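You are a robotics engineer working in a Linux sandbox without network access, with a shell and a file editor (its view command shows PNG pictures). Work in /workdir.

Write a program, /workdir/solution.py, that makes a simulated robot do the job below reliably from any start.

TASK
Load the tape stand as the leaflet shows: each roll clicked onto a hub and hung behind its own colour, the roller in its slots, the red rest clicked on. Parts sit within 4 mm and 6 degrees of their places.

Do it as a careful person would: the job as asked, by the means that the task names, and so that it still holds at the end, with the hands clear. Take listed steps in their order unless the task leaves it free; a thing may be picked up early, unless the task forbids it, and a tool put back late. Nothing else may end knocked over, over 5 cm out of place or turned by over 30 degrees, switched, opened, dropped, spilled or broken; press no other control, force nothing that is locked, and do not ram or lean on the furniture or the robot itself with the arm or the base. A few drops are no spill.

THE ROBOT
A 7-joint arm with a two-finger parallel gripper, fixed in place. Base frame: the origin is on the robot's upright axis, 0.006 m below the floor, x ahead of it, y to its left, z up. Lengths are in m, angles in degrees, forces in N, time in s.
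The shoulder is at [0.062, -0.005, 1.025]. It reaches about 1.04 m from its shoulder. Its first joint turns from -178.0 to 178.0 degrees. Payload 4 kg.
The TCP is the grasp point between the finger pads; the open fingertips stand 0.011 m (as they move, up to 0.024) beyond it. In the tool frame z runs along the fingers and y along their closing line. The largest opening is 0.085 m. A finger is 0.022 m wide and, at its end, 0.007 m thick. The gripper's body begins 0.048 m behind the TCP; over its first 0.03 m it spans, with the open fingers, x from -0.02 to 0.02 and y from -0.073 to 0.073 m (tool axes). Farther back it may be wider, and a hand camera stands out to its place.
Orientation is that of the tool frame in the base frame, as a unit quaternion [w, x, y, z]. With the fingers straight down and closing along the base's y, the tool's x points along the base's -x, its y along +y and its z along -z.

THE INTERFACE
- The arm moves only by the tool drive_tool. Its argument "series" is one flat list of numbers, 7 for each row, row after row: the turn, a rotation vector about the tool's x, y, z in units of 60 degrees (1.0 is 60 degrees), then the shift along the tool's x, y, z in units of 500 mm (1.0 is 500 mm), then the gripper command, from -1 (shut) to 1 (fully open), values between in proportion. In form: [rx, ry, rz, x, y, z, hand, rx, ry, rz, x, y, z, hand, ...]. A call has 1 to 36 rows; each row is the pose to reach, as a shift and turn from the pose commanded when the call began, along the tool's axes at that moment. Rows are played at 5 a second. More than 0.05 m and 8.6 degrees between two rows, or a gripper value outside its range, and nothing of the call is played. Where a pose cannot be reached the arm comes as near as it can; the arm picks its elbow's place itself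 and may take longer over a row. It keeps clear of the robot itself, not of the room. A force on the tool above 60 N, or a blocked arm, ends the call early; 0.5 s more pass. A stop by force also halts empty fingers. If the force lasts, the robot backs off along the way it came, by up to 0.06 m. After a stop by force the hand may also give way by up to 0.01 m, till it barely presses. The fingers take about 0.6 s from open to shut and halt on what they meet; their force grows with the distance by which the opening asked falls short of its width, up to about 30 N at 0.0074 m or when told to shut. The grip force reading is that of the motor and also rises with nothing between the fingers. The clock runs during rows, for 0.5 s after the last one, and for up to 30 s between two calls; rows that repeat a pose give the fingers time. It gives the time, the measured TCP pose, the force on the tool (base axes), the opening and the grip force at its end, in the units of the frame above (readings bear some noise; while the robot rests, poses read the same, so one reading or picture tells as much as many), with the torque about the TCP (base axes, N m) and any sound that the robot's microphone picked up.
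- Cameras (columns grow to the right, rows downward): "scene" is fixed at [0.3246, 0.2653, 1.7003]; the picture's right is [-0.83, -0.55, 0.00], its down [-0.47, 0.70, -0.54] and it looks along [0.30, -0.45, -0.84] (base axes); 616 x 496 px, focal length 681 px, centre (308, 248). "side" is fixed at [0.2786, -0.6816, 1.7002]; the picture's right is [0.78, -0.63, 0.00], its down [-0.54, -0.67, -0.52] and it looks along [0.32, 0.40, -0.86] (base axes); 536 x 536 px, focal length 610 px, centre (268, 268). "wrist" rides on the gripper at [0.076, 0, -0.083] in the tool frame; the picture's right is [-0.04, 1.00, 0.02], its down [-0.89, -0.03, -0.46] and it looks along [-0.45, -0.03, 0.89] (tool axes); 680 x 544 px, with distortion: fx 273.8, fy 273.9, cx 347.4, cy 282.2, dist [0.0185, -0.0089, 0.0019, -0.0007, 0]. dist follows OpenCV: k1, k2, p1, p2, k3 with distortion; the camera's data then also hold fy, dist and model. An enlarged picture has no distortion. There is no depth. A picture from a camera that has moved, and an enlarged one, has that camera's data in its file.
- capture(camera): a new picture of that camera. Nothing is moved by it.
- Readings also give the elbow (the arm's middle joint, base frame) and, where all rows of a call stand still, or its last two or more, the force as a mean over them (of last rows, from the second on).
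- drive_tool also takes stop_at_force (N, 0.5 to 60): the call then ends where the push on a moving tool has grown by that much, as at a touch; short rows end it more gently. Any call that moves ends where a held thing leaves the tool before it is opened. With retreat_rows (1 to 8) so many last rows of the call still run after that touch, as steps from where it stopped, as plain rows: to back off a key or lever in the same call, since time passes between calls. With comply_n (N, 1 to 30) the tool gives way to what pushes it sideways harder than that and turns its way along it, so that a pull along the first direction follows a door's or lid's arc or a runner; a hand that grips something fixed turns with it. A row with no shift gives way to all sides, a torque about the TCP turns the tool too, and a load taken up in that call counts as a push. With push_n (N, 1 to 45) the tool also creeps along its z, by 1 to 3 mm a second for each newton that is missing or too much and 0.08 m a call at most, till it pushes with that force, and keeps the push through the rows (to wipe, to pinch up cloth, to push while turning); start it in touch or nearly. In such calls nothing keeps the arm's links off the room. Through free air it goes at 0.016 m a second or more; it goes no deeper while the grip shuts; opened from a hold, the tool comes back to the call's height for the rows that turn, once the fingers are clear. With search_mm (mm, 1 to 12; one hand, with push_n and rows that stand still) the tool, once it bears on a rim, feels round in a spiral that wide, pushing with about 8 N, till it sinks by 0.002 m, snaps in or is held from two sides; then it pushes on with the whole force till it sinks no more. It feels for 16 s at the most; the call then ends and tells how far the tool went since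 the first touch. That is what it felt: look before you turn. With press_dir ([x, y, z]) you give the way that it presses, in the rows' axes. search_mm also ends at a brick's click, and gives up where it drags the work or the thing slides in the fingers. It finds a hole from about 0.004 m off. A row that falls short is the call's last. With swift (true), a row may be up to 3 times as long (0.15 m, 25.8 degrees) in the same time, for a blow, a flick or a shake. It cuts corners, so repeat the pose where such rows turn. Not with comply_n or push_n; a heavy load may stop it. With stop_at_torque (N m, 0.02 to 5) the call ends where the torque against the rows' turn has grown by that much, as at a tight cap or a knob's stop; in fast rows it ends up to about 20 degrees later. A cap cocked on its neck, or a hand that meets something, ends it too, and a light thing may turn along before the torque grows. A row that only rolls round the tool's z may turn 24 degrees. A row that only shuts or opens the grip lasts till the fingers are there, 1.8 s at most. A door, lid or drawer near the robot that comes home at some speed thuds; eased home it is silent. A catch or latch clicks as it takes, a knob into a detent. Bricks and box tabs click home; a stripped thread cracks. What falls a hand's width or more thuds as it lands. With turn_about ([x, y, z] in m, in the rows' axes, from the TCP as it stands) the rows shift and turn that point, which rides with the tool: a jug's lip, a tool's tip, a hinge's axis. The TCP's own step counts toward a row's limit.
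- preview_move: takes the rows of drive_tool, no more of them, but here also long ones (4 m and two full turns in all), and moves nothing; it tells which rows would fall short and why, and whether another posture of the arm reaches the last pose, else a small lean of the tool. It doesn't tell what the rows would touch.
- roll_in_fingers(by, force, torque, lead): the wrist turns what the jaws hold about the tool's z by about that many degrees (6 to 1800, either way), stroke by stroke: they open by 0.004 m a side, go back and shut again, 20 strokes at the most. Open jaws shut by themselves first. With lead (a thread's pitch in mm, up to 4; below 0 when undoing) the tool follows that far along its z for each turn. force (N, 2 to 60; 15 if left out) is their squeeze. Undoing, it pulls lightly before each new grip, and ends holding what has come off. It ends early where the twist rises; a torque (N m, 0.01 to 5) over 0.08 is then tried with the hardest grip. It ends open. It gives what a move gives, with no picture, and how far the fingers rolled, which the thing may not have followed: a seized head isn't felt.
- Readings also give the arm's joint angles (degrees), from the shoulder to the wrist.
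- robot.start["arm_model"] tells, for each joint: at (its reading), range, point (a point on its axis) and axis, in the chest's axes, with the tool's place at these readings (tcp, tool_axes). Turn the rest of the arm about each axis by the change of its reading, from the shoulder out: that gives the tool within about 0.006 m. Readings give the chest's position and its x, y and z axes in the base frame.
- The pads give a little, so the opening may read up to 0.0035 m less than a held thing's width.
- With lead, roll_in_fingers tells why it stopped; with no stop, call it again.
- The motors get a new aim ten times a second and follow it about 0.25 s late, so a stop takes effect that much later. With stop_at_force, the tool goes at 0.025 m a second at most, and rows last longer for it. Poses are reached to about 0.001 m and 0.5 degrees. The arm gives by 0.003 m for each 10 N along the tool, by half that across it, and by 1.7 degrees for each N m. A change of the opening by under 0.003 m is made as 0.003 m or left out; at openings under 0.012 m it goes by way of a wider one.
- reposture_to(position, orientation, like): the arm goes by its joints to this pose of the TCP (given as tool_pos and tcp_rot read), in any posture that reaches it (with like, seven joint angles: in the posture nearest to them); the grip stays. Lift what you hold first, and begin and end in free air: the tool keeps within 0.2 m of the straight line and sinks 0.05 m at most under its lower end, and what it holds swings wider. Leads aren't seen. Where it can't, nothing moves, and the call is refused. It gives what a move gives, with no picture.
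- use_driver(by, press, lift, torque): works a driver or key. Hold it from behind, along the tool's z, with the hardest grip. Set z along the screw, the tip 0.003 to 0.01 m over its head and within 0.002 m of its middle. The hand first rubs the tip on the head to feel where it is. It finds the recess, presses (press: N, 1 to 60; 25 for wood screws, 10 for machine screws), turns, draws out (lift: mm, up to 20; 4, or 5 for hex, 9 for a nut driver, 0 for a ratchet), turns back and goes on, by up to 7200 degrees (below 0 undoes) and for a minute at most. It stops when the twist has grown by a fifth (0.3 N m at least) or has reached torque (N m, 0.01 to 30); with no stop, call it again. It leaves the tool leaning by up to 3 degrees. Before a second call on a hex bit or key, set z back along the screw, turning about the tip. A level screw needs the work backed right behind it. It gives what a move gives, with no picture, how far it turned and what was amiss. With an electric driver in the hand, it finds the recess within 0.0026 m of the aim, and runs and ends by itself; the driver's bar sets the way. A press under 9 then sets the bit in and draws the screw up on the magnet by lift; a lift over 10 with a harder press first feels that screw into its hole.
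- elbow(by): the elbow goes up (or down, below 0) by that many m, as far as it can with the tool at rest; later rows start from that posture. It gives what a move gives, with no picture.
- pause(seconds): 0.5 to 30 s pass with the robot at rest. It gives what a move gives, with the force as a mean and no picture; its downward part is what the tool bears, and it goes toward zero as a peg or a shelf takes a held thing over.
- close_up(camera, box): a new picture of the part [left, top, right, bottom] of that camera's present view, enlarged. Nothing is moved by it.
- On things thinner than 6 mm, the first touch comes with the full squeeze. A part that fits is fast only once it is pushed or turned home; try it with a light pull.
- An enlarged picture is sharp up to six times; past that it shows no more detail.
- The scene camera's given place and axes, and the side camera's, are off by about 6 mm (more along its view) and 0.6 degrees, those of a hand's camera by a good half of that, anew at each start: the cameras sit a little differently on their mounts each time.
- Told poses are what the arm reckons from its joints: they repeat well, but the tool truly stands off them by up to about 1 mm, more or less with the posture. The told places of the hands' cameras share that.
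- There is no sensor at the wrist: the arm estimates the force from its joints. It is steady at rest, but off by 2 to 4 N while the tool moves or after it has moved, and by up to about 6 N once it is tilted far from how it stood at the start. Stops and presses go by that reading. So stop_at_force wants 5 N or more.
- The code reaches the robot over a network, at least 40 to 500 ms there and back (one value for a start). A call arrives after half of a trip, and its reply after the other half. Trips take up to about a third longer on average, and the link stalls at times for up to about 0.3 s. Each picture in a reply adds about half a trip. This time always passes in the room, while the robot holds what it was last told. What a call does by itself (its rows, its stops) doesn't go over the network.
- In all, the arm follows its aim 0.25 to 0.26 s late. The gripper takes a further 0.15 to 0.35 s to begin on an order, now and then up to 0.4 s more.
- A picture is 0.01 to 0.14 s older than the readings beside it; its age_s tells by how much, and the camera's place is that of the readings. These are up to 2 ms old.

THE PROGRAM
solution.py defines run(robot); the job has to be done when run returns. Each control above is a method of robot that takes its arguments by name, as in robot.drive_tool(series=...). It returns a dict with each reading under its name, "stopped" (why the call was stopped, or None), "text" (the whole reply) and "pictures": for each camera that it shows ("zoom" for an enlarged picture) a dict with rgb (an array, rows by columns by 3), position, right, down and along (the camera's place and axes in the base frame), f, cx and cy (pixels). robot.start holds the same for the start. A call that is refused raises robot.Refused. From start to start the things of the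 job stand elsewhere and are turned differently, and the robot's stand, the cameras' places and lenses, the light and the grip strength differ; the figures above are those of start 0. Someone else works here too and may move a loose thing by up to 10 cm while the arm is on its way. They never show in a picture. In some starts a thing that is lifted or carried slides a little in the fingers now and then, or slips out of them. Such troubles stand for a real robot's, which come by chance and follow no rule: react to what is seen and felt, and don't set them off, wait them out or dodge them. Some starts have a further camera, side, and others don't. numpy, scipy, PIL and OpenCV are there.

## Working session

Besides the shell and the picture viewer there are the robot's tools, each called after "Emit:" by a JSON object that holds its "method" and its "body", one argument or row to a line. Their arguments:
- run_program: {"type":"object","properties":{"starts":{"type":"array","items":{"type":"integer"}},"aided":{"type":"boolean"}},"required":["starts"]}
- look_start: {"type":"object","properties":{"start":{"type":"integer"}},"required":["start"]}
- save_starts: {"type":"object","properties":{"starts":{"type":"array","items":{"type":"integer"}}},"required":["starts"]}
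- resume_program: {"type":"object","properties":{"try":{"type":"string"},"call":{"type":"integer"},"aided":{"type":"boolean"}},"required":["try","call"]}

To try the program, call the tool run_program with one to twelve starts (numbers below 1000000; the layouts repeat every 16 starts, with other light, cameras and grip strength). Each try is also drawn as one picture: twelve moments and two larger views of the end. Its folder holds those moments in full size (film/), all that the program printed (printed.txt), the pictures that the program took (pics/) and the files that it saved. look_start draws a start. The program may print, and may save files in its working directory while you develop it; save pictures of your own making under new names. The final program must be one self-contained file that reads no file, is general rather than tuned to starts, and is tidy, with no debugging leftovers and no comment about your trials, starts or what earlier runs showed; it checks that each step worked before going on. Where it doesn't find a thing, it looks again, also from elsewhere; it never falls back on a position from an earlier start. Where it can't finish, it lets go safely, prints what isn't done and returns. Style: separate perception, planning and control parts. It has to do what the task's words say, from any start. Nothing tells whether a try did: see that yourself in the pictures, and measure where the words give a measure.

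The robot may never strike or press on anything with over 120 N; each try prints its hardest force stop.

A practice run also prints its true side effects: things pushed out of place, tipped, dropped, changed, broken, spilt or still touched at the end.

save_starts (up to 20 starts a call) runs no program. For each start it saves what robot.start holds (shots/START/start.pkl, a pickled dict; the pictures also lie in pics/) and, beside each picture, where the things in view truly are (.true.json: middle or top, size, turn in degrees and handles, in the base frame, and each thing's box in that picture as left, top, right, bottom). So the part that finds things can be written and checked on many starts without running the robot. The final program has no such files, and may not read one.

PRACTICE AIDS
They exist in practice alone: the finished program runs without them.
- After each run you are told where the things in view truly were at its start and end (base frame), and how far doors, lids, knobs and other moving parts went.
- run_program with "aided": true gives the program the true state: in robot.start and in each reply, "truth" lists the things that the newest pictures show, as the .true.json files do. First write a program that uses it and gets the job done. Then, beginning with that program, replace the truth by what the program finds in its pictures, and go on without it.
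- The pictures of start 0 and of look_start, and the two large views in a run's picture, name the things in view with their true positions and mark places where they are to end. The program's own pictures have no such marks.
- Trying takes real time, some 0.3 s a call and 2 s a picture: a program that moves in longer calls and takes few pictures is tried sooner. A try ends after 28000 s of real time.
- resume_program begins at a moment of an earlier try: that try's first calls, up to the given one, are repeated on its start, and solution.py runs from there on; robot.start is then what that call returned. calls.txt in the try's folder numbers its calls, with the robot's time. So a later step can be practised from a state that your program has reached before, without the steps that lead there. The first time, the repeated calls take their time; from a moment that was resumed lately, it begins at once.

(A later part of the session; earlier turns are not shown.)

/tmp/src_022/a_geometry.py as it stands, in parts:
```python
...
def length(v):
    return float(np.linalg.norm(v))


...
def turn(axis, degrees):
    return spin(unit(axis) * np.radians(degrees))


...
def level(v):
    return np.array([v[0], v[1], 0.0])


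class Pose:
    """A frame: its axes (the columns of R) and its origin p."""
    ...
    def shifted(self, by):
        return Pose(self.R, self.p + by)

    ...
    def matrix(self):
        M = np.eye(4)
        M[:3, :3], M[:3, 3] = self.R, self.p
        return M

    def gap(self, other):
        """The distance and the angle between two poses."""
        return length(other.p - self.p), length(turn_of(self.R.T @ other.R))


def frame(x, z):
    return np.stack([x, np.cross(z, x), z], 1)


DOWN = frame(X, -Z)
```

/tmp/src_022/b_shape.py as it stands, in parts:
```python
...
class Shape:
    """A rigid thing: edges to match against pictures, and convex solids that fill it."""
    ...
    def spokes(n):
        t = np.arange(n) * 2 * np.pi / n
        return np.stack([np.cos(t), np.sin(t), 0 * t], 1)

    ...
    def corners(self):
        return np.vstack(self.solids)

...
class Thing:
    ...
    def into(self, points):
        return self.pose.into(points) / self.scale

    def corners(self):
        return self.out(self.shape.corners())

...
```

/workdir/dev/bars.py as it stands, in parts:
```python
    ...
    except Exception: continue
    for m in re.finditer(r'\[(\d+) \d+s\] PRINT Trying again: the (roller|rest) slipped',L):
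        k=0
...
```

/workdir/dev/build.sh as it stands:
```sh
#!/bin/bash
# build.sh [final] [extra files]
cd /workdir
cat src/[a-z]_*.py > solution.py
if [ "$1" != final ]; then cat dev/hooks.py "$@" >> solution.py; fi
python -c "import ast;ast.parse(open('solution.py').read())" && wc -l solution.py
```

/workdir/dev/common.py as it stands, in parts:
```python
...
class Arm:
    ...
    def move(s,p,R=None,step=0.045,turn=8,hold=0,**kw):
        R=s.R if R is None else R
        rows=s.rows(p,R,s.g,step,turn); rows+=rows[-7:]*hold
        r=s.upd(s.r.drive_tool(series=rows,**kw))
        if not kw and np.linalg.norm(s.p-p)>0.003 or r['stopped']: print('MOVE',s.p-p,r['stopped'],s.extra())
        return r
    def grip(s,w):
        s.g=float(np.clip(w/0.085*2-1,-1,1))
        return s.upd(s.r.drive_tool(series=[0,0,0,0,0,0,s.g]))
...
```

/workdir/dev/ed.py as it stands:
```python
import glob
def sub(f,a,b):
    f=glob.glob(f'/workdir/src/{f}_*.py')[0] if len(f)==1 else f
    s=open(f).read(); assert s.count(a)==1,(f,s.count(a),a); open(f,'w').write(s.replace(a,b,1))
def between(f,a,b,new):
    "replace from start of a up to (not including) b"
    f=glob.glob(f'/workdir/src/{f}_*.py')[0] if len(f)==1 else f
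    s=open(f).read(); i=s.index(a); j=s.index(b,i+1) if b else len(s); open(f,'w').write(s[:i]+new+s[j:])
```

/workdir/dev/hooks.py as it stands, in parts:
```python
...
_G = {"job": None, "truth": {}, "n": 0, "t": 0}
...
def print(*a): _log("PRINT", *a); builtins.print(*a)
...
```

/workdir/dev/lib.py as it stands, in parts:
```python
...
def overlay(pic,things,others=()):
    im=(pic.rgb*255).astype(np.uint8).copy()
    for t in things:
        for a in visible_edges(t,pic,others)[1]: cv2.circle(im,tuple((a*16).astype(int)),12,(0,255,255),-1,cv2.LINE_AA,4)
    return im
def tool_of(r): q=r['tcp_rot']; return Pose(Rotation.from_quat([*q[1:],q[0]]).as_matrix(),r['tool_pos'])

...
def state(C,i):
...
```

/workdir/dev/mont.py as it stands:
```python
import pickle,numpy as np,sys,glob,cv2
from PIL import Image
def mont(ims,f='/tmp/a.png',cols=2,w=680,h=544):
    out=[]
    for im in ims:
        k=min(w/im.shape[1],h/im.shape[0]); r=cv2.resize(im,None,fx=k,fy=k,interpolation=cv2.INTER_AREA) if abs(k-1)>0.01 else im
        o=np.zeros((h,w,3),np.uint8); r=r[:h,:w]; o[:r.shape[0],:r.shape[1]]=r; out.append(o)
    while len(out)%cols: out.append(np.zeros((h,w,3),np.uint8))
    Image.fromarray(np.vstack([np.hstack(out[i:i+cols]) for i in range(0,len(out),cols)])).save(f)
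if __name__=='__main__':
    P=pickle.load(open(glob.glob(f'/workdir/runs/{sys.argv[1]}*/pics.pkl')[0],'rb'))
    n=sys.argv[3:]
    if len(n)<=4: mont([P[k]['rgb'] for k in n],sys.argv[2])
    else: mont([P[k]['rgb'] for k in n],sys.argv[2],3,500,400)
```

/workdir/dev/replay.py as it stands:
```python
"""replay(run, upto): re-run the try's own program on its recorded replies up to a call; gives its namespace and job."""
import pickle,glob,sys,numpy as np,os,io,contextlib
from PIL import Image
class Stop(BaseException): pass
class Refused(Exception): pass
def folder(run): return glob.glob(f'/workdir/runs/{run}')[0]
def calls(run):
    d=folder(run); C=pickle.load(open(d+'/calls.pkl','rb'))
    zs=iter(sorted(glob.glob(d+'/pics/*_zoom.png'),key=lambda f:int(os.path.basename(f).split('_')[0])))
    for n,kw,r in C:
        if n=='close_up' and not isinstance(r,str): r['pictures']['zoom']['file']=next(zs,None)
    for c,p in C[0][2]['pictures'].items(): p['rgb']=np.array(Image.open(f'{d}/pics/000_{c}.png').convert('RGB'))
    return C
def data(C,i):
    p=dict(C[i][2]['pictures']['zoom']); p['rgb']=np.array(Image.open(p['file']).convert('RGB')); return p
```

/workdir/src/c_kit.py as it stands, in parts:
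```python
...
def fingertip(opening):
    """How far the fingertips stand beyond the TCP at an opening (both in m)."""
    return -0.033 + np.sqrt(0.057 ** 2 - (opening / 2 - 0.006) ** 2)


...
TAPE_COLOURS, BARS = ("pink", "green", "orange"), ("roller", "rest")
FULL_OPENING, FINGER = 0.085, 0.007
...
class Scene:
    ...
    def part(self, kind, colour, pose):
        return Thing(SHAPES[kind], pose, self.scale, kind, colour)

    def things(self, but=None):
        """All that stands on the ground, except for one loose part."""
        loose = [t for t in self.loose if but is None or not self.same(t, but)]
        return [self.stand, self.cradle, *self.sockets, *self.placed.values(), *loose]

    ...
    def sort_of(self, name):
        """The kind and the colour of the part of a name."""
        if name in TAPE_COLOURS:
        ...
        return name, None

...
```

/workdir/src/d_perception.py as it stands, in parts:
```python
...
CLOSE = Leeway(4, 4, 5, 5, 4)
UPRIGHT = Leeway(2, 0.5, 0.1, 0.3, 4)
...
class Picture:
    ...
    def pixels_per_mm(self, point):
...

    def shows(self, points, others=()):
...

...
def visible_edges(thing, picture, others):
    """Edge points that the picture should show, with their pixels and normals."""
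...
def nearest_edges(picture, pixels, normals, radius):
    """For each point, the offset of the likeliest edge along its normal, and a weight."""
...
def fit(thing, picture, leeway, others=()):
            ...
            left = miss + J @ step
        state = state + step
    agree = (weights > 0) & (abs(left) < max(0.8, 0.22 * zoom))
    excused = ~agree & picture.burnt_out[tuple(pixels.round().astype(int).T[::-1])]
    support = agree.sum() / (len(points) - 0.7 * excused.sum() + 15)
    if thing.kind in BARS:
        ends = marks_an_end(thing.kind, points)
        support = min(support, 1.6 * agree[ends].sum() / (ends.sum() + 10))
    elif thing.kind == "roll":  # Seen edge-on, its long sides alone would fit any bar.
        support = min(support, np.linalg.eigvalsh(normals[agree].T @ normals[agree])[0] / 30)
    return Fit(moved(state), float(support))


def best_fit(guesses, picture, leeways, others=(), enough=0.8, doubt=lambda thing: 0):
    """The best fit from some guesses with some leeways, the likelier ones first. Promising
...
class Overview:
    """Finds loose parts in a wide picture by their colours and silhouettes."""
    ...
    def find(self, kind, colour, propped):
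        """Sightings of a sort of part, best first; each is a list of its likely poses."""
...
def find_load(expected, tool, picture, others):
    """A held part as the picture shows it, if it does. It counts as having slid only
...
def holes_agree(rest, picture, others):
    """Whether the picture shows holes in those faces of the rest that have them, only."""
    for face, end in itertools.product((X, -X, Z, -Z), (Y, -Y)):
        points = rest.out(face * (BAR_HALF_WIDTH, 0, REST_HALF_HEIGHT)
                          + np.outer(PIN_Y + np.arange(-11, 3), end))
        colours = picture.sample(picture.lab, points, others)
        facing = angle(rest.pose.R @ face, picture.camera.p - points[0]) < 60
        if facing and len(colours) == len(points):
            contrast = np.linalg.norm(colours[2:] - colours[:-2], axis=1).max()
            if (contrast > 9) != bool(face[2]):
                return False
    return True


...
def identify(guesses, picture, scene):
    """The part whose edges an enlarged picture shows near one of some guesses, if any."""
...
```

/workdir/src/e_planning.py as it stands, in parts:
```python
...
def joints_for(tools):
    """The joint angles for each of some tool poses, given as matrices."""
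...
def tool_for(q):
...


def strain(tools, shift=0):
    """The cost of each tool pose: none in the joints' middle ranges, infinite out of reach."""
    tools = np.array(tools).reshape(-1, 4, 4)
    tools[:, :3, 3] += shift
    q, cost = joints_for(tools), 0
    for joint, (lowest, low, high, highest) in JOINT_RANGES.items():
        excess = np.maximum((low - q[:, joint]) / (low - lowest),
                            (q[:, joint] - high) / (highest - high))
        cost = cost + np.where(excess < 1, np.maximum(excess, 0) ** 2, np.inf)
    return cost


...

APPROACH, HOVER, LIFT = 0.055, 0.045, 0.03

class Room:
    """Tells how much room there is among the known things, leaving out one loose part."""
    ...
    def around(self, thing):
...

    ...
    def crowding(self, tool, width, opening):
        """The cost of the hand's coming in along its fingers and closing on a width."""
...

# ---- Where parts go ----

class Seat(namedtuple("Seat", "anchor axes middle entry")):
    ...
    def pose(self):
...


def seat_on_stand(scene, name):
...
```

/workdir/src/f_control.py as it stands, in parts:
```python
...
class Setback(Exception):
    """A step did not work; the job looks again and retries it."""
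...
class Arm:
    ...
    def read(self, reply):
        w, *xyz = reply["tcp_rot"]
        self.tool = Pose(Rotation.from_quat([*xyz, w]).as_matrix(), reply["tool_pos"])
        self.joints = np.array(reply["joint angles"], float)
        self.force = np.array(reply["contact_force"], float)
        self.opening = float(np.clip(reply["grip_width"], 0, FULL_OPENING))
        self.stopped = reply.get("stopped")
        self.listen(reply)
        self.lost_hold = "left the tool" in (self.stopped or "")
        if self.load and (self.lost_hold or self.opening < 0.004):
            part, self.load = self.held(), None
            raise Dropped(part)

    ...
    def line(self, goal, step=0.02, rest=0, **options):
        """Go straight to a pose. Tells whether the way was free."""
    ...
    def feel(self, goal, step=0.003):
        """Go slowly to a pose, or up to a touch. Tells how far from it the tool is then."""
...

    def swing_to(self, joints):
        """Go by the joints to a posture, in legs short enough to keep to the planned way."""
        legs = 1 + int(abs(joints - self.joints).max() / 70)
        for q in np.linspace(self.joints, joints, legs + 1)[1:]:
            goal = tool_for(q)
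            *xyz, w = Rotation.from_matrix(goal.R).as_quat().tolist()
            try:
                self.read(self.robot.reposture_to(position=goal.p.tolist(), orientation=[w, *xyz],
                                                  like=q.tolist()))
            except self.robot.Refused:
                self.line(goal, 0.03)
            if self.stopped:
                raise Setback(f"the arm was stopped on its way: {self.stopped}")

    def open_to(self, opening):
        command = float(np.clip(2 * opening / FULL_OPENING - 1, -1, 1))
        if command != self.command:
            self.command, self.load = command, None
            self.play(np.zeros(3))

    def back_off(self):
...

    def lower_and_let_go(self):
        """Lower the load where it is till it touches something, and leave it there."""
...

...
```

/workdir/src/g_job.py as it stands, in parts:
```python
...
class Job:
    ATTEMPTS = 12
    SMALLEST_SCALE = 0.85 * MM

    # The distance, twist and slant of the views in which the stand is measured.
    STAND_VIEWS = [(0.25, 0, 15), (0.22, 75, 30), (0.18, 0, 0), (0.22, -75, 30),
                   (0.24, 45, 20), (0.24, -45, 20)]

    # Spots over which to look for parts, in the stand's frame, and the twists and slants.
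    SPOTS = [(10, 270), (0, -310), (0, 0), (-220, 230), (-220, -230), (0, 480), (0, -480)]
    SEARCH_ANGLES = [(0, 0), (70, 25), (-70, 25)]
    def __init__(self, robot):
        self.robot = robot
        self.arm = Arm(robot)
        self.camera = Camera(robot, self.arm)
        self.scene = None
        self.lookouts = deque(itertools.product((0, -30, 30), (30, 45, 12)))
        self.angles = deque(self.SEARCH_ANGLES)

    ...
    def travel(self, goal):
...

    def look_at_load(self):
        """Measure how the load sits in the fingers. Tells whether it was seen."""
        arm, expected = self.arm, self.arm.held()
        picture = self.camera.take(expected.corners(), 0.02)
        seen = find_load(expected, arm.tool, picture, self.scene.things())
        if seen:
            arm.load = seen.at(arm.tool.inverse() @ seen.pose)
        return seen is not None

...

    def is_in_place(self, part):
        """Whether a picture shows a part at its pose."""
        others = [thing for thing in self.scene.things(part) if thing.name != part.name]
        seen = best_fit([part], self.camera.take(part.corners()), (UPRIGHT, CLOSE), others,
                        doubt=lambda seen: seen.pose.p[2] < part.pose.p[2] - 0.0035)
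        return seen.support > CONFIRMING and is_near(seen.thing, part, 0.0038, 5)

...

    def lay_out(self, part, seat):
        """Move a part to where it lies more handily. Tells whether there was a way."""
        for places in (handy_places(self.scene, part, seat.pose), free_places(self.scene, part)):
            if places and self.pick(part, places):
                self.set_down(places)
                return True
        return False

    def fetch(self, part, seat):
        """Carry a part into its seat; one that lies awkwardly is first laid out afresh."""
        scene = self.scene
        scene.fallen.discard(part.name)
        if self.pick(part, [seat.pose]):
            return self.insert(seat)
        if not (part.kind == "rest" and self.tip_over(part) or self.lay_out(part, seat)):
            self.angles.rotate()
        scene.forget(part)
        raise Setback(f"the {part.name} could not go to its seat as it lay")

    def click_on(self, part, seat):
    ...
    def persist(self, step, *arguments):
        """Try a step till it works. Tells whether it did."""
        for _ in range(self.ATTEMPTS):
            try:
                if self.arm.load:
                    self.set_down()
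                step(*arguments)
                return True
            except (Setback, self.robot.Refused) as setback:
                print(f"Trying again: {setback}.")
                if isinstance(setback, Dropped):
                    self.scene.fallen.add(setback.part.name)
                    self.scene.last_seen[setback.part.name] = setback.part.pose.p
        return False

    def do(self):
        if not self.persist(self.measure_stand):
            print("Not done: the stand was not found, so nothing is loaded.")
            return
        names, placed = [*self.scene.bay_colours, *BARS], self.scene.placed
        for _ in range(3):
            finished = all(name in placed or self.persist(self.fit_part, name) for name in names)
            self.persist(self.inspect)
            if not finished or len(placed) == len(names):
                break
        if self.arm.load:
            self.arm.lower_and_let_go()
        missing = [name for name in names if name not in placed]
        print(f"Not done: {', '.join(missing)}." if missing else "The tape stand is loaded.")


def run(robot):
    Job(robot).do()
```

```bash
cd /workdir/dev && export OMP_NUM_THREADS=1; cat > swings.py <<'E'
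from lib import *
D=[]
for d in sorted(glob.glob(f'/workdir/runs/{sys.argv[1]}*/calls.pkl')):
    C=pickle.load(open(d,'rb')); run=d.split('/')[-2]
    for i,(n,kw,r) in enumerate(C):
        if isinstance(r,str):
            a=next(C[j][2] for j in range(i-1,-1,-1) if 'joint angles' in C[j][2])
            print('REFUSED',run,i,a['tool_pos'],np.round(a['joint angles']).astype(int),'->',np.round(kw['position'],3),np.round(kw['like']).astype(int))
        if n=='reposture_to' and C[i-1][0]=='drive_tool':
            a=C[i-1][2]; q=np.array(a['joint angles']); q0=joints_for(tool_of(a).matrix())[0]; g=np.array(kw['like']); g0=joints_for(tool_for(g).matrix())[0]
            dev=tool_for((q+g)/2).p-tool_for((q0+g0)/2).p
            D.append((int(abs(q-q0).max()),round(length(dev)*1e3),run,i,q.round().astype(int).tolist(),round(1e3*tool_for(q).gap(tool_of(a))[0])))
D.sort(reverse=True); print(len(D),np.percentile([d[0] for d in D],[50,90,99]))
for d in D[:12]: print(d)
E
python swings.py '02[2378]'
```

```text
REFUSED 022_start3032 1 [0.3684, -0.0782, 1.1604] [-129  -27  -72   84  -27  104 -128] -> [ 0.367 -0.057  1.187] [-64 -21 -36  96 -13  80 -64]
REFUSED 023_start2 1 [0.3765, 0.0076, 1.1286] [-112  -28  -72   90  -27   99 -142] -> [ 0.368 -0.007  1.166] [-74 -24 -48  96 -18  84 -95]
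REFUSED 023_start2 3 [0.3676, -0.0068, 1.1652] [-85 -27 -49  95 -24  88 -86] -> [ 0.382 -0.016  1.169] [-37 -19 -24 103  -9  70 -47]
REFUSED 028_start13 139 [0.5523, -0.133, 0.8017] [   2   37   15  121  129    4 -134] -> [ 0.599 -0.33   0.85 ] [ -12   44    7  102   83   27 -105]
REFUSED 028_start13 141 [0.5993, -0.33, 0.8506] [  18   58   60  103  115  -14 -155] -> [ 0.512 -0.379  0.804] [-26  50   0  82  36  49 -76]
625 [1.   3.   8.76]
(131, 80, '028_start13', 143, [10, 98, 115, 88, 92, -87, -175], 21)
(91, 14, '023_start2', 3, [-85, -27, -49, 95, -24, 88, -86], 11)
(86, 39, '023_start2', 5, [-83, -31, -39, 102, -33, 81, -18], 8)
(80, 33, '022_start3032', 3, [-83, -26, -41, 95, -23, 84, -52], 9)
(60, 77, '028_start13', 141, [18, 58, 60, 103, 115, -14, -155], 12)
(26, 16, '028_start13', 139, [2, 37, 15, 121, 129, 4, -134], 4)
(9, 16, '022_start132', 265, [-42, 80, -8, 21, 34, 36, -34], 2)
(8, 14, '028_start4', 360, [-42, 79, -7, 23, 33, 34, -35], 2)
(4, 3, '023_start5', 247, [48, 46, 4, 83, 63, 80, -128], 2)
(4, 3, '022_start132', 188, [22, 54, 4, 97, 81, 68, -148], 1)
(4, 2, '028_start4', 259, [22, 53, 4, 97, 81, 68, -148], 2)
(4, 2, '027_start8', 94, [39, 53, 4, 64, 49, 94, -125], 2)
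```

```bash
cd /workdir/dev && export OMP_NUM_THREADS=1; python - <<'E'
from ed import *
sub('e','''    q, cost = joints_for(tools), 0
''','''    q, cost = joints_for(tools), 0
    # A wrist that is bent backward straightens as the hand rises, so its bend counts less.
    q[:, 5] *= np.sin(np.radians(np.maximum(abs(q[:, 4]), 90))) ** 2
''')
between('f','    def swing_to(','    def open_to(','''    def reposture(self, joints):
        """Go by the joints to a posture in one move. Tells whether the robot found a way."""
        goal = tool_for(joints)
        *xyz, w = Rotation.from_matrix(goal.R).as_quat().tolist()
        try:
            self.read(self.robot.reposture_to(position=goal.p.tolist(), orientation=[w, *xyz],
                                              like=joints.tolist()))
        except self.robot.Refused:
            return False
        if self.stopped:
            raise Setback(f"the arm was stopped on its way: {self.stopped}")
        return True

    def swing_to(self, joints):
        """Go by the joints to a posture, in legs short enough to keep to the planned way."""
        for _ in range(12):
            way = joints - self.joints
            leg = 1 / (1 + abs(way).max() // 70)
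            for share in (leg, leg / 2, min(2 * leg, 1)):
                if self.reposture(self.joints + share * way):
                    if share == 1:
                        return
                    break
            else:
                self.line(tool_for(self.joints + leg / 6 * way))
        raise Setback("the arm found no way to its next posture")

''')
sub('f','''        self.stopped = reply.get("stopped")
''','''        self.time, self.stopped = reply["t"], reply.get("stopped")
''')
sub('e','''# ---- Where parts go ----
''','''def plan_nudge(scene, part):
    """For a hemmed-in part: the tool's pose with the shut fingers beside it, and the shift
    with which they push it into the open."""
    room, cloud, options = Room(scene, part), part.cloud(), []
    for way in Shape.spokes(24):
        gaps = [room.around(part.at(part.pose.shifted(share * NUDGE * way)))
                for share in (0, 0.2, 0.5, 1)]
        if min(gaps) < min(gaps[0], 0.002):
            continue
        beside = part.pose.p - (((part.pose.p - cloud) @ way).max() + FINGER + 0.004) * way
        for height, side in itertools.product((part.pose.p[2], cloud[:, 2].max()), (1, -1)):
            tool = Pose(frame(side * np.cross(way, Z), -Z),
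                        level(beside) + (height - 0.006 + fingertip(0)) * Z)
            ends = (tool, tool.shifted(NUDGE * way))
            cost = strain([end.matrix() for end in ends], LIFT * Z).max() - 200 * gaps[-1]
            options.append((cost + sum(room.crowding(end, 0, 0) for end in ends), tool, way))
    cost, tool, way = min(options, key=lambda option: option[0], default=(np.inf, None, None))
    return (tool, NUDGE * way) if np.isfinite(cost) else None


# ---- Where parts go ----
''')
sub('e','APPROACH, HOVER, LIFT = 0.055, 0.045, 0.03','APPROACH, HOVER, LIFT, NUDGE = 0.055, 0.045, 0.03, 0.04')
sub('g','''    def lay_out(self, part, seat):
''','''    def nudge(self, part):
        """Push a part gently away from what hems it in. Tells whether there was a way."""
        arm, plan = self.arm, plan_nudge(self.scene, part)
        if plan:
            tool, push = plan
            self.travel(tool.shifted(APPROACH * Z))
            arm.open_to(0)
            if arm.feel(tool) < 0.003:
                arm.feel(tool.shifted(push), 0.002)
            arm.back_off()
        return plan is not None

    def lay_out(self, part, seat):
''')
sub('g','''            self.angles.rotate()
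''','''            self.angles.rotate()
            if self.angles[0] == self.SEARCH_ANGLES[0]:  # No view of it has led to a grip.
                self.nudge(part)
''')
sub('g','''        """Push a part gently away from what hems it in. Tells whether there was a way."""''','''        """Push a part gently away from what hems it in."""''')
sub('g','''                arm.feel(tool.shifted(push), 0.002)
            arm.back_off()
        return plan is not None
''','''                arm.feel(tool.shifted(push), 0.002)
            arm.back_off()
''')
# rounds
sub('g','''    ATTEMPTS = 12
''','''    ROUNDS, ATTEMPTS, PATIENCE = 3, 10, 4000  # The patience is in seconds.
''')
sub('g','''        self.scene = None
''','''        self.scene = None
        self.deadline = self.arm.time + self.PATIENCE
''')
sub('g','''                    self.scene.last_seen[setback.part.name] = setback.part.pose.p
        return False
''','''                    self.scene.last_seen[setback.part.name] = setback.part.pose.p
            if self.arm.time > self.deadline:
                break
        if self.arm.load:
            self.arm.lower_and_let_go()
        return False
''')
between('g','    def do(self):','\n\ndef run(','''    def do(self):
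        """Each round measures the stand afresh, loads what is missing and inspects it all."""
        names, clicked, done = (*TAPE_COLOURS, *BARS), set(), []
        for _ in range(self.ROUNDS):
            if len(done) == len(names) or not self.persist(self.measure_stand):
                break
            scene = self.scene
            scene.clicked = clicked
            for name in done:
                scene.placed[name] = scene.part(*scene.sort_of(name),
                                                seat_on_stand(scene, name).pose)
            for name in (*scene.bay_colours, *BARS):
                if name not in done and not self.persist(self.fit_part, name):
                    break
            self.persist(self.inspect)
            done = list(scene.placed)
        missing = [name for name in names if name not in done]
        print(f"Not loaded: {', '.join(missing)}." if missing else "The tape stand is loaded.")
''')
sub('g','''        if self.arm.load:
            self.arm.lower_and_let_go()
        return False
''','''        return False
''')
sub('g','''        missing = [name for name in names if name not in done]
''','''        if self.arm.load:
            self.arm.lower_and_let_go()
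        missing = [name for name in names if name not in done]
''')
sub('g','Not loaded:','Not done:')
E
python - <<'E'
import pickle,glob,numpy as np
Q={}
for f in glob.glob('/workdir/shots/*/start.pkl'):
    s=pickle.load(open(f,'rb')); Q[int(f.split('/')[-2])]=(np.round(s['joint angles']).astype(int).tolist(),s['tool_pos'][2])
odd=sorted(Q.items(),key=lambda kv:-abs(kv[1][0][2]))
print(len(Q)); print(odd[:14])
open('/workdir/dev/postures.py','w').write('''
_Q = %r
def _do(self):
    arm = self.arm
    home = joints_for(Pose(turn(Y, -30) @ DOWN, (0.42, 0, 1.14)).matrix())[0]
    for q in [None] + _Q:
        try:
            if q: arm.swing_to(np.array(q, float))
            n, at = _G["n"], arm.joints
            arm.swing_to(home); builtins.print(at.round(), _G["n"] - n, abs(arm.joints - home).max().round())
        except Setback as e: builtins.print(q, e)
Job.do = _do
''' % ([v[0] for k,v in odd[:28:2]]+[[2,10,15,100,129,4,-134]]))
E
cd ..; dev/build.sh dev/postures.py
```

```text
126
[(3063, ([-46, 42, -95, 87, 42, 95, 134], 1.0629)), (17, ([45, 32, 94, 83, -32, 98, -135], 1.1125)), (3067, ([137, -32, 89, 80, 33, 99, 138], 1.1251)), (3006, ([-41, 34, -87, 80, 34, 96, 138], 1.1075)), (3074, ([134, -28, 85, 80, 29, 101, 137], 1.1534)), (3023, ([-44, 23, -83, 88, 23, 89, 142], 1.1027)), (3040, ([122, -44, 81, 92, 43, 95, 141], 1.056)), (3031, ([121, -36, 80, 93, 36, 93, 140], 1.0792)), (3038, ([126, -40, 80, 83, 41, 102, 141], 1.1101)), (3028, ([126, -42, 79, 85, 42, 102, 139], 1.0997)), (3059, ([-46, 29, -78, 85, 29, 88, 149], 1.081)), (3079, ([127, -51, 76, 96, 50, 97, 130], 1.0266)), (3057, ([120, -21, 75, 91, 21, 94, 136], 1.1355)), (3064, ([115, -22, 74, 86, 21, 100, 141], 1.1622))]
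2237 solution.py
```

Emit:
{"method": "run_program", "body": {
  "starts": [3032],
  "aided": true
}}

```text
start 3032: the program ran to its end; ended at 283 s after 88 calls; force stops 0; side effects: none; picture: runs/029_start3032/film.png
truly, at the start (base frame, m): tape hub middle [0.61, -0.076, 0.876], turned -88.0 degrees; tape hub middle [0.608, 0.013, 0.876], turned -88.0 degrees; tape hub middle [0.605, 0.102, 0.876], turned -175.0 degrees; guide roller middle [0.613, -0.569, 0.865], turned 2.0 degrees; pink marking tape roll middle [0.718, 0.022, 0.86], turned -125.0 degrees; green marking tape roll middle [0.72, 0.098, 0.86], turned -116.0 degrees; orange marking tape roll middle [0.723, -0.08, 0.86], turned -74.0 degrees; red tape rest middle [0.733, -0.629, 0.858], turned 99.0 degrees
truly, at the end (base frame, m): tape hub middle [0.61, -0.076, 0.876], turned -88.0 degrees; tape hub middle [0.608, 0.013, 0.876], turned -88.0 degrees; tape hub middle [0.605, 0.102, 0.876], turned -175.0 degrees; guide roller middle [0.613, -0.569, 0.865], turned 2.0 degrees; pink marking tape roll middle [0.718, 0.022, 0.86], turned -125.0 degrees; green marking tape roll middle [0.72, 0.098, 0.86], turned -116.0 degrees; orange marking tape roll middle [0.723, -0.08, 0.86], turned -74.0 degrees; red tape rest middle [0.733, -0.629, 0.858], turned 99.0 degrees
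[-129.  -27.  -72.   84.  -27.  104. -128.] 5 0.0
[-44.  44. -93.  86.  44.  95. 134.] 2 1.0
[134. -34.  86.  81.  35.  99. 138.] 3 0.0
[131. -30.  82.  82.  31. 101. 137.] 2 0.0
[120. -46.  80.  94.  44.  95. 141.] 3 0.0
[124. -41.  79.  84.  42. 101. 142.] 3 1.0
[-44.  31. -77.  84.  31.  88. 149.] 3 1.0
[117. -23.  72.  92.  22.  94. 136.] 2 0.0
[-116.  -28.  -73.   88.  -27.  100. -139.] 5 0.0
[111. -28.  69.  90.  26. 100. 140.] 3 1.0
[114. -28.  69.  92.  27.  98. 136.] 2 2.0
[-38.  26. -67.  78.  23.  92. 153.] 3 1.0
[-30.  45. -64.  83.  40.  77. 144.] 3 1.0
[-20.  14. -53.  80.  12.  92. 148.] 3 1.0
[-28.  36. -51.  79.  28.  78. 156.] 3 1.0
[  -0.   10.   13.  100.  123.    4. -127.] 2 1.0
```

```bash
cd /workdir && python - <<'E'
import glob,re,numpy as np
n=0
for f in glob.glob('runs/02[1278]*/log.txt')+glob.glob('runs/01[34]*/log.txt'):
    for m in re.finditer(r'plan_\w+ cost.*? q \[(.*?)\]',open(f).read()):
        q=np.array(m.group(1).split(),float); n+=1
        if abs(q[4])>100: print(f.split('/')[1],q[4:6],end='; ')
print(n)
E
dev/build.sh dev/chaos.py
```

```text
027_start3 [101.  26.]; 027_start14 [104.  27.]; 028_start13 [147.  22.]; 1232
2251 solution.py
```

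Emit:
{"method": "run_program", "body": {
  "starts": [12,13,6,15,18],
  "aided": true
}}

```text
start 12: the program ran to its end; ended at 1105 s after 607 calls; force stops 0; side effects: none; picture: runs/030_start12/film.png
truly, at the start (base frame, m): tape hub middle [0.653, 0.067, 0.844], turned 18.0 degrees; tape hub middle [0.614, 0.17, 0.847], turned -85.0 degrees; tape hub middle [0.607, 0.251, 0.847], turned -85.0 degrees; guide roller middle [0.652, -0.362, 0.838], turned 5.0 degrees; pink marking tape roll middle [0.733, 0.269, 0.833], turned -19.0 degrees; green marking tape roll middle [0.746, 0.115, 0.833], turned -160.0 degrees; orange marking tape roll middle [0.716, 0.202, 0.833], turned -172.0 degrees; red tape rest middle [0.773, -0.408, 0.831], turned 44.0 degrees
truly, at the end (base frame, m): tape hub middle [0.727, -0.146, 0.877], turned -175.0 degrees; tape hub middle [0.716, -0.024, 0.877], turned 5.0 degrees; tape hub middle [0.721, -0.085, 0.877], turned 5.0 degrees; guide roller middle [0.669, -0.091, 0.864], turned 5.0 degrees; pink marking tape roll middle [0.716, -0.024, 0.877], turned -175.0 degrees; green marking tape roll middle [0.721, -0.085, 0.877], turned -175.0 degrees; orange marking tape roll middle [0.727, -0.146, 0.877], turned -175.0 degrees; red tape rest middle [0.638, -0.093, 0.868], turned -85.0 degrees; tape stand base middle [0.681, -0.09, 0.855], turned -85.0 degrees; tape stand parts board middle [0.695, -0.088, 0.824], turned -85.0 degrees; tape stand leaflet middle [0.96, -0.149, 0.955], turned -86.0 degrees
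The tape stand is loaded.

start 13: the program ran to its end; ended at 940 s after 511 calls; force stops 0; side effects: none; picture: runs/030_start13/film.png
truly, at the start (base frame, m): tape hub middle [0.57, -0.183, 0.691], turned -102.0 degrees; tape hub middle [0.586, -0.11, 0.691], turned -102.0 degrees; tape hub middle [0.601, -0.036, 0.691], turned -102.0 degrees; guide roller middle [0.478, -0.589, 0.682], turned -12.0 degrees; pink marking tape roll middle [0.663, -0.19, 0.678], turned 124.0 degrees; green marking tape roll middle [0.691, -0.036, 0.678], turned -178.0 degrees; orange marking tape roll middle [0.683, -0.116, 0.678], turned 17.0 degrees; red tape rest middle [0.571, -0.596, 0.676], turned -98.0 degrees; tape stand base middle [0.576, -0.356, 0.698], turned -102.0 degrees; tape stand parts board middle [0.589, -0.359, 0.67], turned -102.0 degrees
truly, at the end (base frame, m): tape hub middle [0.602, -0.419, 0.719], turned -12.0 degrees; tape hub middle [0.624, -0.308, 0.719], turned 168.0 degrees; tape hub middle [0.613, -0.364, 0.719], turned -12.0 degrees; guide roller middle [0.565, -0.354, 0.706], turned 168.0 degrees; pink marking tape roll middle [0.624, -0.308, 0.719], turned -12.0 degrees; green marking tape roll middle [0.613, -0.364, 0.719], turned -12.0 degrees; orange marking tape roll middle [0.602, -0.419, 0.719], turned -12.0 degrees; red tape rest middle [0.537, -0.348, 0.71], turned 78.0 degrees; tape stand base middle [0.576, -0.356, 0.698], turned -102.0 degrees; tape stand parts board middle [0.589, -0.359, 0.67], turned -102.0 degrees; tape stand leaflet middle [0.843, -0.395, 0.775], turned -103.0 degrees
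The tape stand is loaded.

start 6: the program ran to its end; ended at 981 s after 535 calls; force stops 0; side effects: none; picture: runs/030_start6/film.png
truly, at the start (base frame, m): tape hub middle [0.542, 0.077, 0.696], turned -84.0 degrees; tape hub middle [0.535, 0.155, 0.696], turned -84.0 degrees; tape hub middle [0.527, 0.233, 0.696], turned -84.0 degrees; guide roller middle [0.575, -0.355, 0.687], turned 6.0 degrees; pink marking tape roll middle [0.656, 0.239, 0.682], turned -50.0 degrees; green marking tape roll middle [0.664, 0.096, 0.682], turned 40.0 degrees; orange marking tape roll middle [0.63, 0.167, 0.682], turned -158.0 degrees; red tape rest middle [0.656, -0.376, 0.681], turned -119.0 degrees; tape stand base middle [0.6, -0.093, 0.703], turned -84.0 degrees; tape stand parts board middle [0.614, -0.092, 0.674], turned -84.0 degrees
truly, at the end (base frame, m): tape hub middle [0.646, -0.148, 0.725], turned 6.0 degrees; tape hub middle [0.633, -0.03, 0.725], turned 6.0 degrees; tape hub middle [0.64, -0.089, 0.725], turned 5.0 degrees; guide roller middle [0.588, -0.094, 0.712], turned 5.0 degrees; pink marking tape roll middle [0.633, -0.03, 0.725], turned -174.0 degrees; green marking tape roll middle [0.64, -0.089, 0.725], turned 5.0 degrees; orange marking tape roll middle [0.646, -0.148, 0.725], turned -174.0 degrees; red tape rest middle [0.559, -0.097, 0.716], turned 96.0 degrees; tape stand base middle [0.6, -0.093, 0.703], turned -84.0 degrees; tape stand parts board middle [0.614, -0.092, 0.674], turned -84.0 degrees; tape stand leaflet middle [0.855, -0.04, 0.79], turned -82.0 degrees
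The tape stand is loaded.

start 15: the program ran to its end; ended at 606 s after 372 calls; force stops 0; side effects: none; picture: runs/030_start15/film.png
truly, at the start (base frame, m): tape hub middle [0.576, 0.1, 0.776], turned -82.0 degrees; tape hub middle [0.564, 0.185, 0.776], turned -82.0 degrees; tape hub middle [0.551, 0.269, 0.776], turned -82.0 degrees; guide roller middle [0.633, -0.367, 0.766], turned 8.0 degrees; pink marking tape roll middle [0.711, 0.102, 0.761], turned -174.0 degrees; green marking tape roll middle [0.696, 0.195, 0.761], turned 55.0 degrees; orange marking tape roll middle [0.653, 0.307, 0.761], turned -113.0 degrees; red tape rest middle [0.795, -0.364, 0.76], turned -30.0 degrees
truly, at the end (base frame, m): tape hub middle [0.7, -0.138, 0.808], turned 8.0 degrees; tape hub middle [0.69, -0.076, 0.808], turned 9.0 degrees; tape hub middle [0.681, -0.012, 0.808], turned 8.0 degrees; guide roller middle [0.634, -0.084, 0.794], turned 8.0 degrees; pink marking tape roll middle [0.681, -0.012, 0.808], turned -172.0 degrees; green marking tape roll middle [0.69, -0.076, 0.808], turned 9.0 degrees; orange marking tape roll middle [0.7, -0.138, 0.808], turned 8.0 degrees; red tape rest middle [0.603, -0.088, 0.798], turned -82.0 degrees; tape stand base middle [0.647, -0.081, 0.784], turned -82.0 degrees; tape stand parts board middle [0.662, -0.079, 0.752], turned -82.0 degrees; tape stand leaflet middle [0.921, -0.014, 0.879], turned -84.0 degrees
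The tape stand is loaded.

start 18: the program ran to its end; ended at 724 s after 412 calls; force stops 0; side effects: none; picture: runs/030_start18/film.png
truly, at the start (base frame, m): tape hub middle [0.57, 0.075, 0.872], turned -86.0 degrees; tape hub middle [0.564, 0.16, 0.872], turned -86.0 degrees; tape hub middle [0.557, 0.244, 0.872], turned -86.0 degrees; guide roller middle [0.596, -0.394, 0.862], turned 4.0 degrees; pink marking tape roll middle [0.693, 0.074, 0.857], turned 110.0 degrees; green marking tape roll middle [0.675, 0.182, 0.857], turned 7.0 degrees; orange marking tape roll middle [0.664, 0.255, 0.857], turned -121.0 degrees; red tape rest middle [0.699, -0.439, 0.855], turned 103.0 degrees; tape stand base middle [0.629, -0.111, 0.88], turned -86.0 degrees
truly, at the end (base frame, m): tape hub middle [0.676, -0.171, 0.903], turned 4.0 degrees; tape hub middle [0.672, -0.107, 0.903], turned 4.0 degrees; tape hub middle [0.667, -0.043, 0.903], turned -176.0 degrees; guide roller middle [0.617, -0.111, 0.889], turned 4.0 degrees; pink marking tape roll middle [0.667, -0.043, 0.903], turned 4.0 degrees; green marking tape roll middle [0.672, -0.107, 0.903], turned 4.0 degrees; orange marking tape roll middle [0.676, -0.171, 0.903], turned -176.0 degrees; red tape rest middle [0.584, -0.114, 0.893], turned -86.0 degrees; tape stand base middle [0.629, -0.111, 0.88], turned -86.0 degrees; tape stand parts board middle [0.644, -0.11, 0.848], turned -86.0 degrees; tape stand leaflet middle [0.921, -0.093, 0.994], turned -90.0 degrees
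The tape stand is loaded.
```

```bash
cd /workdir && for d in runs/030*; do echo "== $d"; grep -E "Trying|REFUSED" $d/log.txt | grep -v slipped | cut -d']' -f2 | sed 's/PRINT Trying again: //' | uniq -c; done; dev/build.sh final; python - <<'E'
import ast,re,collections
s=open('/workdir/solution.py').read(); t=ast.parse(s)
print([i+1 for i,l in enumerate(s.split('\n')) if len(l)>100 or l!=l.rstrip()])
words=collections.Counter(re.findall(r'[A-Za-z_]\w*',s))
defs=[n.name for n in ast.walk(t) if isinstance(n,(ast.FunctionDef,ast.ClassDef))]+[n.id for n in ast.walk(t) if isinstance(n,ast.Name) and isinstance(n.ctx,ast.Store)]+[n.attr for n in ast.walk(t) if isinstance(n,ast.Attribute) and isinstance(n.ctx,ast.Store)]
print([d for d in set(defs) if words[d]<2])
for f in ast.walk(t):
    if isinstance(f,ast.FunctionDef):
        st={n.id for n in ast.walk(f) if isinstance(n,ast.Name) and isinstance(n.ctx,ast.Store)}|{a.arg for a in f.args.args}
        ld={n.id for n in ast.walk(f) if isinstance(n,ast.Name) and isinstance(n.ctx,ast.Load)}
        if st-ld-{'_','self'}: print(f.name,st-ld)
print(re.findall(r'.*(?:truth|open\(|pickle|trial|debug).*',s))
E
```

```text
== runs/030_start12
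      1  the hub could not go to its seat as it lay.
      1  the rest could not go to its seat as it lay.
== runs/030_start13
      3  the rest could not go to its seat as it lay.
== runs/030_start15
== runs/030_start18
== runs/030_start6
      8  the pink is not where it was.
2132 solution.py
[]
['run', '__matmul__']
[]
```

```bash
cd /workdir && awk '/STAGED RELEASE.*pink/{f=1} f' runs/030_start6/log.txt | grep -E "pink|plan_grip" | grep -v -E "surveyed|STEP" | cut -c1-165 | head -30; echo; awk '/STAGED RELEASE.*rest/{f=1} f' runs/030_start13/log.txt | grep -E "identify OK|Trying|feel" | cut -c1-140 | head -14
```

```text
[55 102s] STAGED RELEASE 0.74 roll/pink [-43.1 338.   88.6] tilt 0.4 hd -21.8 ERR [-71.3 -15.5  81. ] Ttilt 0
[57 105s] PRINT Trying again: the pink slipped out of the fingers.
[62 109s] identify OK 12 sup 0.73 roll/pink [-43.4 336.1  35.6] tilt 27.6 hd 95.0 ERR [0.5 0.6 2. ] Ttilt 28 cpu 3.1
[64 109s] plan_grip cost 0.2 tilt 18 camhd -78 hold [ 2.3  0.  15.7] open 66 skew 0 q [  37.   57.    0.   81.   20.   52. -129.] cpu 0.0
[69 132s] identify OK 1 sup 0.73 roll/pink [-43.5 335.9  34.9] tilt 28.0 hd 94.6 ERR [0.4 0.4 1.3] Ttilt 28 cpu 0.3
[80 152s] load sup 0.93 slid [-1.1 -0.1 -0.3] 0.6deg roll/pink [-72.7 254.   68.1] tilt 0.2 hd -168.5 ERR [0.  0.1 1.5] Ttilt 0 w 51.3 cpu 0.3
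[87 160s] load sup 0.94 slid [0.2 0.1 0.4] 0.2deg roll/pink [-41.9 253.6  24.2] tilt 0.4 hd -147.7 ERR [ 0.8 -0.4  1.5] Ttilt 0 w 51.3 cpu 0.3
[94 169s] plan_grip cost 1.5 tilt 60 camhd -90 hold [-8.9  0.   5.2] open 66 skew 0 q [  42.   83.    0.   51.   40.   94. -148.] cpu 0.1
[99 179s] identify OK 1 sup 0.93 spool/pink [-42.5 254.5  22.8] tilt 0.0 hd -55.1 ERR [0.1 0.4 1.2] Ttilt 0 cpu 0.9
[108 196s] STAGED RELEASE 0.77 spool/pink [-17.5 131.1  93.6] tilt 78.7 hd -81.6 ERR [  36.5 -120.1   71.9] Ttilt 0
[110 199s] PRINT Trying again: the pink slipped out of the fingers.
[116 206s] identify OK 24 sup 0.80 spool/pink [  49.  -171.6   53.1] tilt 46.4 hd -34.7 ERR [ 108.  -289.3   28.5] Ttilt 90 cpu 6.7
[117 206s] plan_grip cost 0.1 tilt 14 camhd -29 hold [-8.9  0.   5.2] open 66 skew 0 q [-23.  57.  -0.  76.   1.  33.  -7.] cpu 0.1
[121 227s] identify no 1 sup -0.99 spool/pink [  42.3 -174.4   53.3] tilt 46.4 hd -29.7 ERR [ 101.7 -292.6   28.6] Ttilt 90 cpu 0.3
[121 227s] PRINT Trying again: the pink is not where it was.
[126 232s] identify no 24 sup 0.22 spool/pink [  67.1 -226.3   25.6] tilt 90.1 hd 149.4 ERR [ 131.2 -342.     0.9] Ttilt 90 cpu 9.4
[127 232s] identify no 24 sup 0.36 spool/pink [-3.4 75.8 61.9] tilt 92.5 hd 12.2 ERR [ 32.8 -47.8  37.3] Ttilt 90 cpu 8.3
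[128 232s] identify no 1 sup -0.87 spool/pink [41.6 61.9 51. ] tilt 90.0 hd -96.8 ERR [ 78.8 -57.4  26.4] Ttilt 90 cpu 0.3
[134 262s] identify OK 24 sup 0.81 spool/pink [ -10.8 -329.6   47.3] tilt 76.3 hd -34.5 ERR [  63.3 -452.1   22.6] Ttilt 90 cpu 7.3
[135 262s] plan_grip cost 0.0 tilt 4 camhd -29 hold [-9.3  0.   1.6] open 66 skew 0 q [-38.  70.  -0.  44.  -2.  62.   9.] cpu 0.1
[140 286s] identify no 1 sup -0.86 spool/pink [  -9.3 -336.9   47.4] tilt 76.3 hd -38.4 ERR [  65.5 -459.3   22.7] Ttilt 90 cpu 0.3
[140 286s] PRINT Trying again: the pink is not where it was.
[145 291s] identify OK 24 sup 0.63 spool/pink [ -13.4 -348.3   21.6] tilt 86.9 hd -34.6 ERR [  62.4 -471.    -3. ] Ttilt 90 cpu 11.2
[146 291s] plan_grip cost 2.2 tilt 25 camhd -33 hold [-9.2  0.  -3.3] open 66 skew 0 q [-45.  64.  -0.  71. -33.  29.  41.] cpu 0.3
[150 315s] identify no 1 sup -0.62 spool/pink [ -13.8 -341.5    5.4] tilt 97.5 hd -33.5 ERR [  61.4 -464.3  -19.2] Ttilt 90 cpu 0.7
[150 315s] PRINT Trying again: the pink is not where it was.
[156 321s] identify OK 24 sup 0.67 spool/pink [ -11.  -344.6   26.4] tilt 91.5 hd 145.6 ERR [  64.5 -467.1    1.7] Ttilt 90 cpu 6.0
[157 321s] plan_grip cost 0.6 tilt 1 camhd -29 hold [13.3  0.   0. ] open 66 skew 0 q [-38.  76.  -0.  34.  -0.  69.   9.] cpu 0.5
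[161 339s] identify no 1 sup -0.88 spool/pink [ -11.9 -339.1   27.5] tilt 91.5 hd 141.5 ERR [  63.1 -461.7    2.8] Ttilt 90 cpu 0.3
[161 339s] PRINT Trying again: the pink is not where it was.
```

```bash
cd /workdir/dev && export OMP_NUM_THREADS=1; python - <<'E'
from lib import *
C=calls('030_start6'); ims=[]
for i in (115,116,134,145):
    o=state(C,i); ims.append(overlay(o.pic,[o.found] if o.found else []))
mont(ims,w=500,h=400)
def weak(t,pic,others):
    pts,px,n=visible_edges(t,pic,others)
    if len(pts)<15: return 0
    off,w=nearest_edges(pic,px,n,2.5); a=(w>0)&(abs(off)<max(.8,.22*pic.pixels_per_mm(t.pose.p)))
    return round(float(np.linalg.eigvalsh(n[a].T@n[a])[0]))
R={True:[],False:[]}
for d in sorted(glob.glob('/workdir/runs/030*')+glob.glob('/workdir/runs/02[78]*')):
    C=calls(d.split('/')[-1])
    for i,(n,kw,r) in enumerate(C):
        if n=='close_up' and r['state'].get('found') and r['state']['found'][0]=='spool':
            o=state(C,i); T=[x for x in o.truth or [] if o.found.name in x['name']]
            ok=bool(T) and length(o.found.pose.p-T[0]['centre'])<0.02
            R[ok].append((weak(o.found,o.pic,o.scene.things(o.found)),round(float(o.pic.shows(o.found.cloud(),o.scene.things(o.found)).mean()),2),round(float(o.pic.pixels_per_mm(o.found.pose.p)),1)))
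print(sorted(R[True])[:10],len(R[True])); print(R[False])
E
```

```text
[(28, 1.0, 6.2), (35, 1.0, 6.5), (37, 1.0, 6.2), (39, 1.0, 6.1), (48, 0.58, 6.8), (59, 0.68, 6.3), (59, 1.0, 6.8), (62, 0.89, 6.5), (69, 1.0, 6.7), (70, 1.0, 5.4)] 135
[(6, 0.67, 5.5), (5, 0.68, 6.1), (10, 0.84, 4.9), (4, 0.93, 4.9), (12, 0.93, 4.9), (3, 0.83, 4.7), (6, 0.93, 4.9)]
```

View /tmp/a.png

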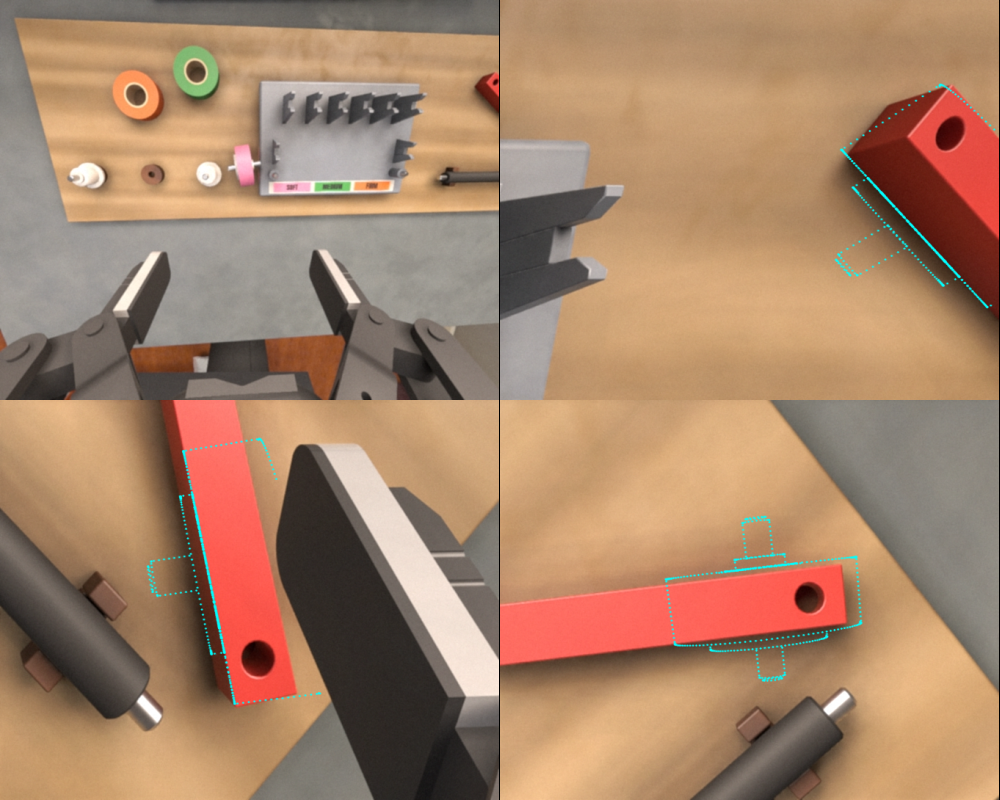

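```bash
cd /workdir/dev && export OMP_NUM_THREADS=1; python - <<'E'
from ed import *
sub('d','''    elif thing.kind == "roll":  # Seen edge-on, its long sides alone would fit any bar.''','''    elif thing.colour:  # Seen edge-on, a roll's long sides alone would fit any bar.''')
E
timeout 570 python - <<'E'
from lib import *
C=calls('030_start6')
o=state(C,115); print([o.scene.stand.into(s[0].pose.p).round() for s in Overview(o.pic,o.scene).find('spool','pink',True)])
for i in (116,134,145): o=state(C,i); print(identify(o.guesses,o.pic,o.scene))
A,B=[],[]
for d in sorted(glob.glob('/workdir/runs/030*')+glob.glob('/workdir/runs/022*')):
    C=calls(d.split('/')[-1])
    for i,(n,kw,r) in enumerate(C):
        if n!='close_up': continue
        s=r['state']
        if 'look_at_load' in s['who'] and s['load'][0]=='spool':
            o=state(C,i); t=find_load(o.held,o.tool,o.pic,o.scene.things())
            A.append(round(best_fit([t],o.pic,(UPRIGHT,),o.scene.things()).support,2) if t else 0)
        if 'is_in_place' in s['who']:
            o=state(C,i); sc=o.scene
            for c in sc.clicked&set(TAPE_COLOURS):
                if 'inspect' in s['who'] or c not in sc.placed:
                    p=sc.part('spool',c,seat_on_stand(sc,c).pose)
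                    if o.pic.shows(p.corners()).mean()>.95 or 'inspect' not in s['who']:
                        B.append(round(best_fit([p],o.pic,(UPRIGHT,CLOSE),[t for t in sc.things(p) if t.name!=c]).support,2))
print(len(A),sorted(A)[:8]); print(len(B),sorted(B)[:8])
E
cd ..; awk '/STAGED RELEASE.*rest/{f=1} f' runs/030_start13/log.txt | head -3; grep -A22 -m1 "rest slipped" runs/030_start13/log.txt | grep -v -E "surveyed|STEP" | cut -c1-140
```

```text
[array([-33., 139.,  29.]), array([  66., -226.,   25.])]
None
None
None
110 [0.82, 0.83, 0.84, 0.84, 0.84, 0.85, 0.85, 0.85]
141 [0.66, 0.66, 0.67, 0.68, 0.68, 0.69, 0.69, 0.7]
[359 627s] PRINT Trying again: the rest slipped out of the fingers.
[365 636s] identify OK 24 sup 0.96 rest/ [  -5.8 -219.6    6.9] tilt 90.0 hd -92.5 up 0.0 ERR [-0.1 -0.   0.6] Ttilt 0 cpu 0.2
[365 636s] plan_grip cost 0.4 tilt 10 camhd -104 hold [ 0.  14.6 23.6] open 30 skew 0 q [-48.  80.  -0.  28.   9.  67. -59.] cpu 1.3
[369 648s] identify OK 7 sup 0.96 rest/ [  -5.9 -219.1    6.9] tilt 90.0 hd -92.4 up 0.0 ERR [-0.1  0.5  0.6] Ttilt 0 cpu 0.2
[374 655s] feel [ 0.2 -0.6  0.6] 0.25deg F [0.8 1.  0.9]
[375 657s] closed 16.0 F [0.5 1.1 2. ]
[376 659s] plan_placing cost 1.4 tilt 10 camhd 78 hold [ 0.  14.6 23.6] open 30 skew 0 q [-39.  60.  -0.  69. -11.  56. 124.] cpu 0.0
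[379 666s] NOTE reposture_to ['stopped: the held thing left the tool; the commanded pose is now the m'] F [0.9, 1.7, 0.4] w 0.0
[379 666s] PRINT Trying again: the rest slipped out of the fingers.
[384 670s] identify no 24 sup 0.50 rest/ [-121.2 -170.8   21.2] tilt 76.1 hd -43.5 up 89.9 ERR [ 0.8  0.2 15.9] Ttilt 95 cpu 11.7
[385 670s] identify OK 24 sup 0.65 rest/ [-121.  -171.     7.1] tilt 84.0 hd -43.6 up 89.8 ERR [ 1.  -0.1  1.8] Ttilt 95 cpu 12.0
[385 670s] plan_grip None
[388 703s] closed 0.0 F [0.3 1.3 0.7]
[392 710s] NOTE drive_tool ['stopped in row 14: the force on the tool changed by as much as was ask'] F [0.8, 1.0, 2.2] w 0.0
[392 710s] feel [-0.1  0.5  6.9] 0.30deg F [0.8 1.  2.2]
[400 718s] PRINT Trying again: the rest could not go to its seat as it lay.
[405 722s] identify no 24 sup 0.53 rest/ [-114.7 -181.6   27.8] tilt 95.1 hd 136.4 up 89.8 ERR [  7.9 -10.7  22.5] Ttilt 95 cpu 11.0
[406 722s] identify OK 24 sup 0.62 rest/ [-125.8 -171.1    7.2] tilt 84.0 hd -43.6 up 90.4 ERR [-0.8  1.8  1.9] Ttilt 95 cpu 11.7
```

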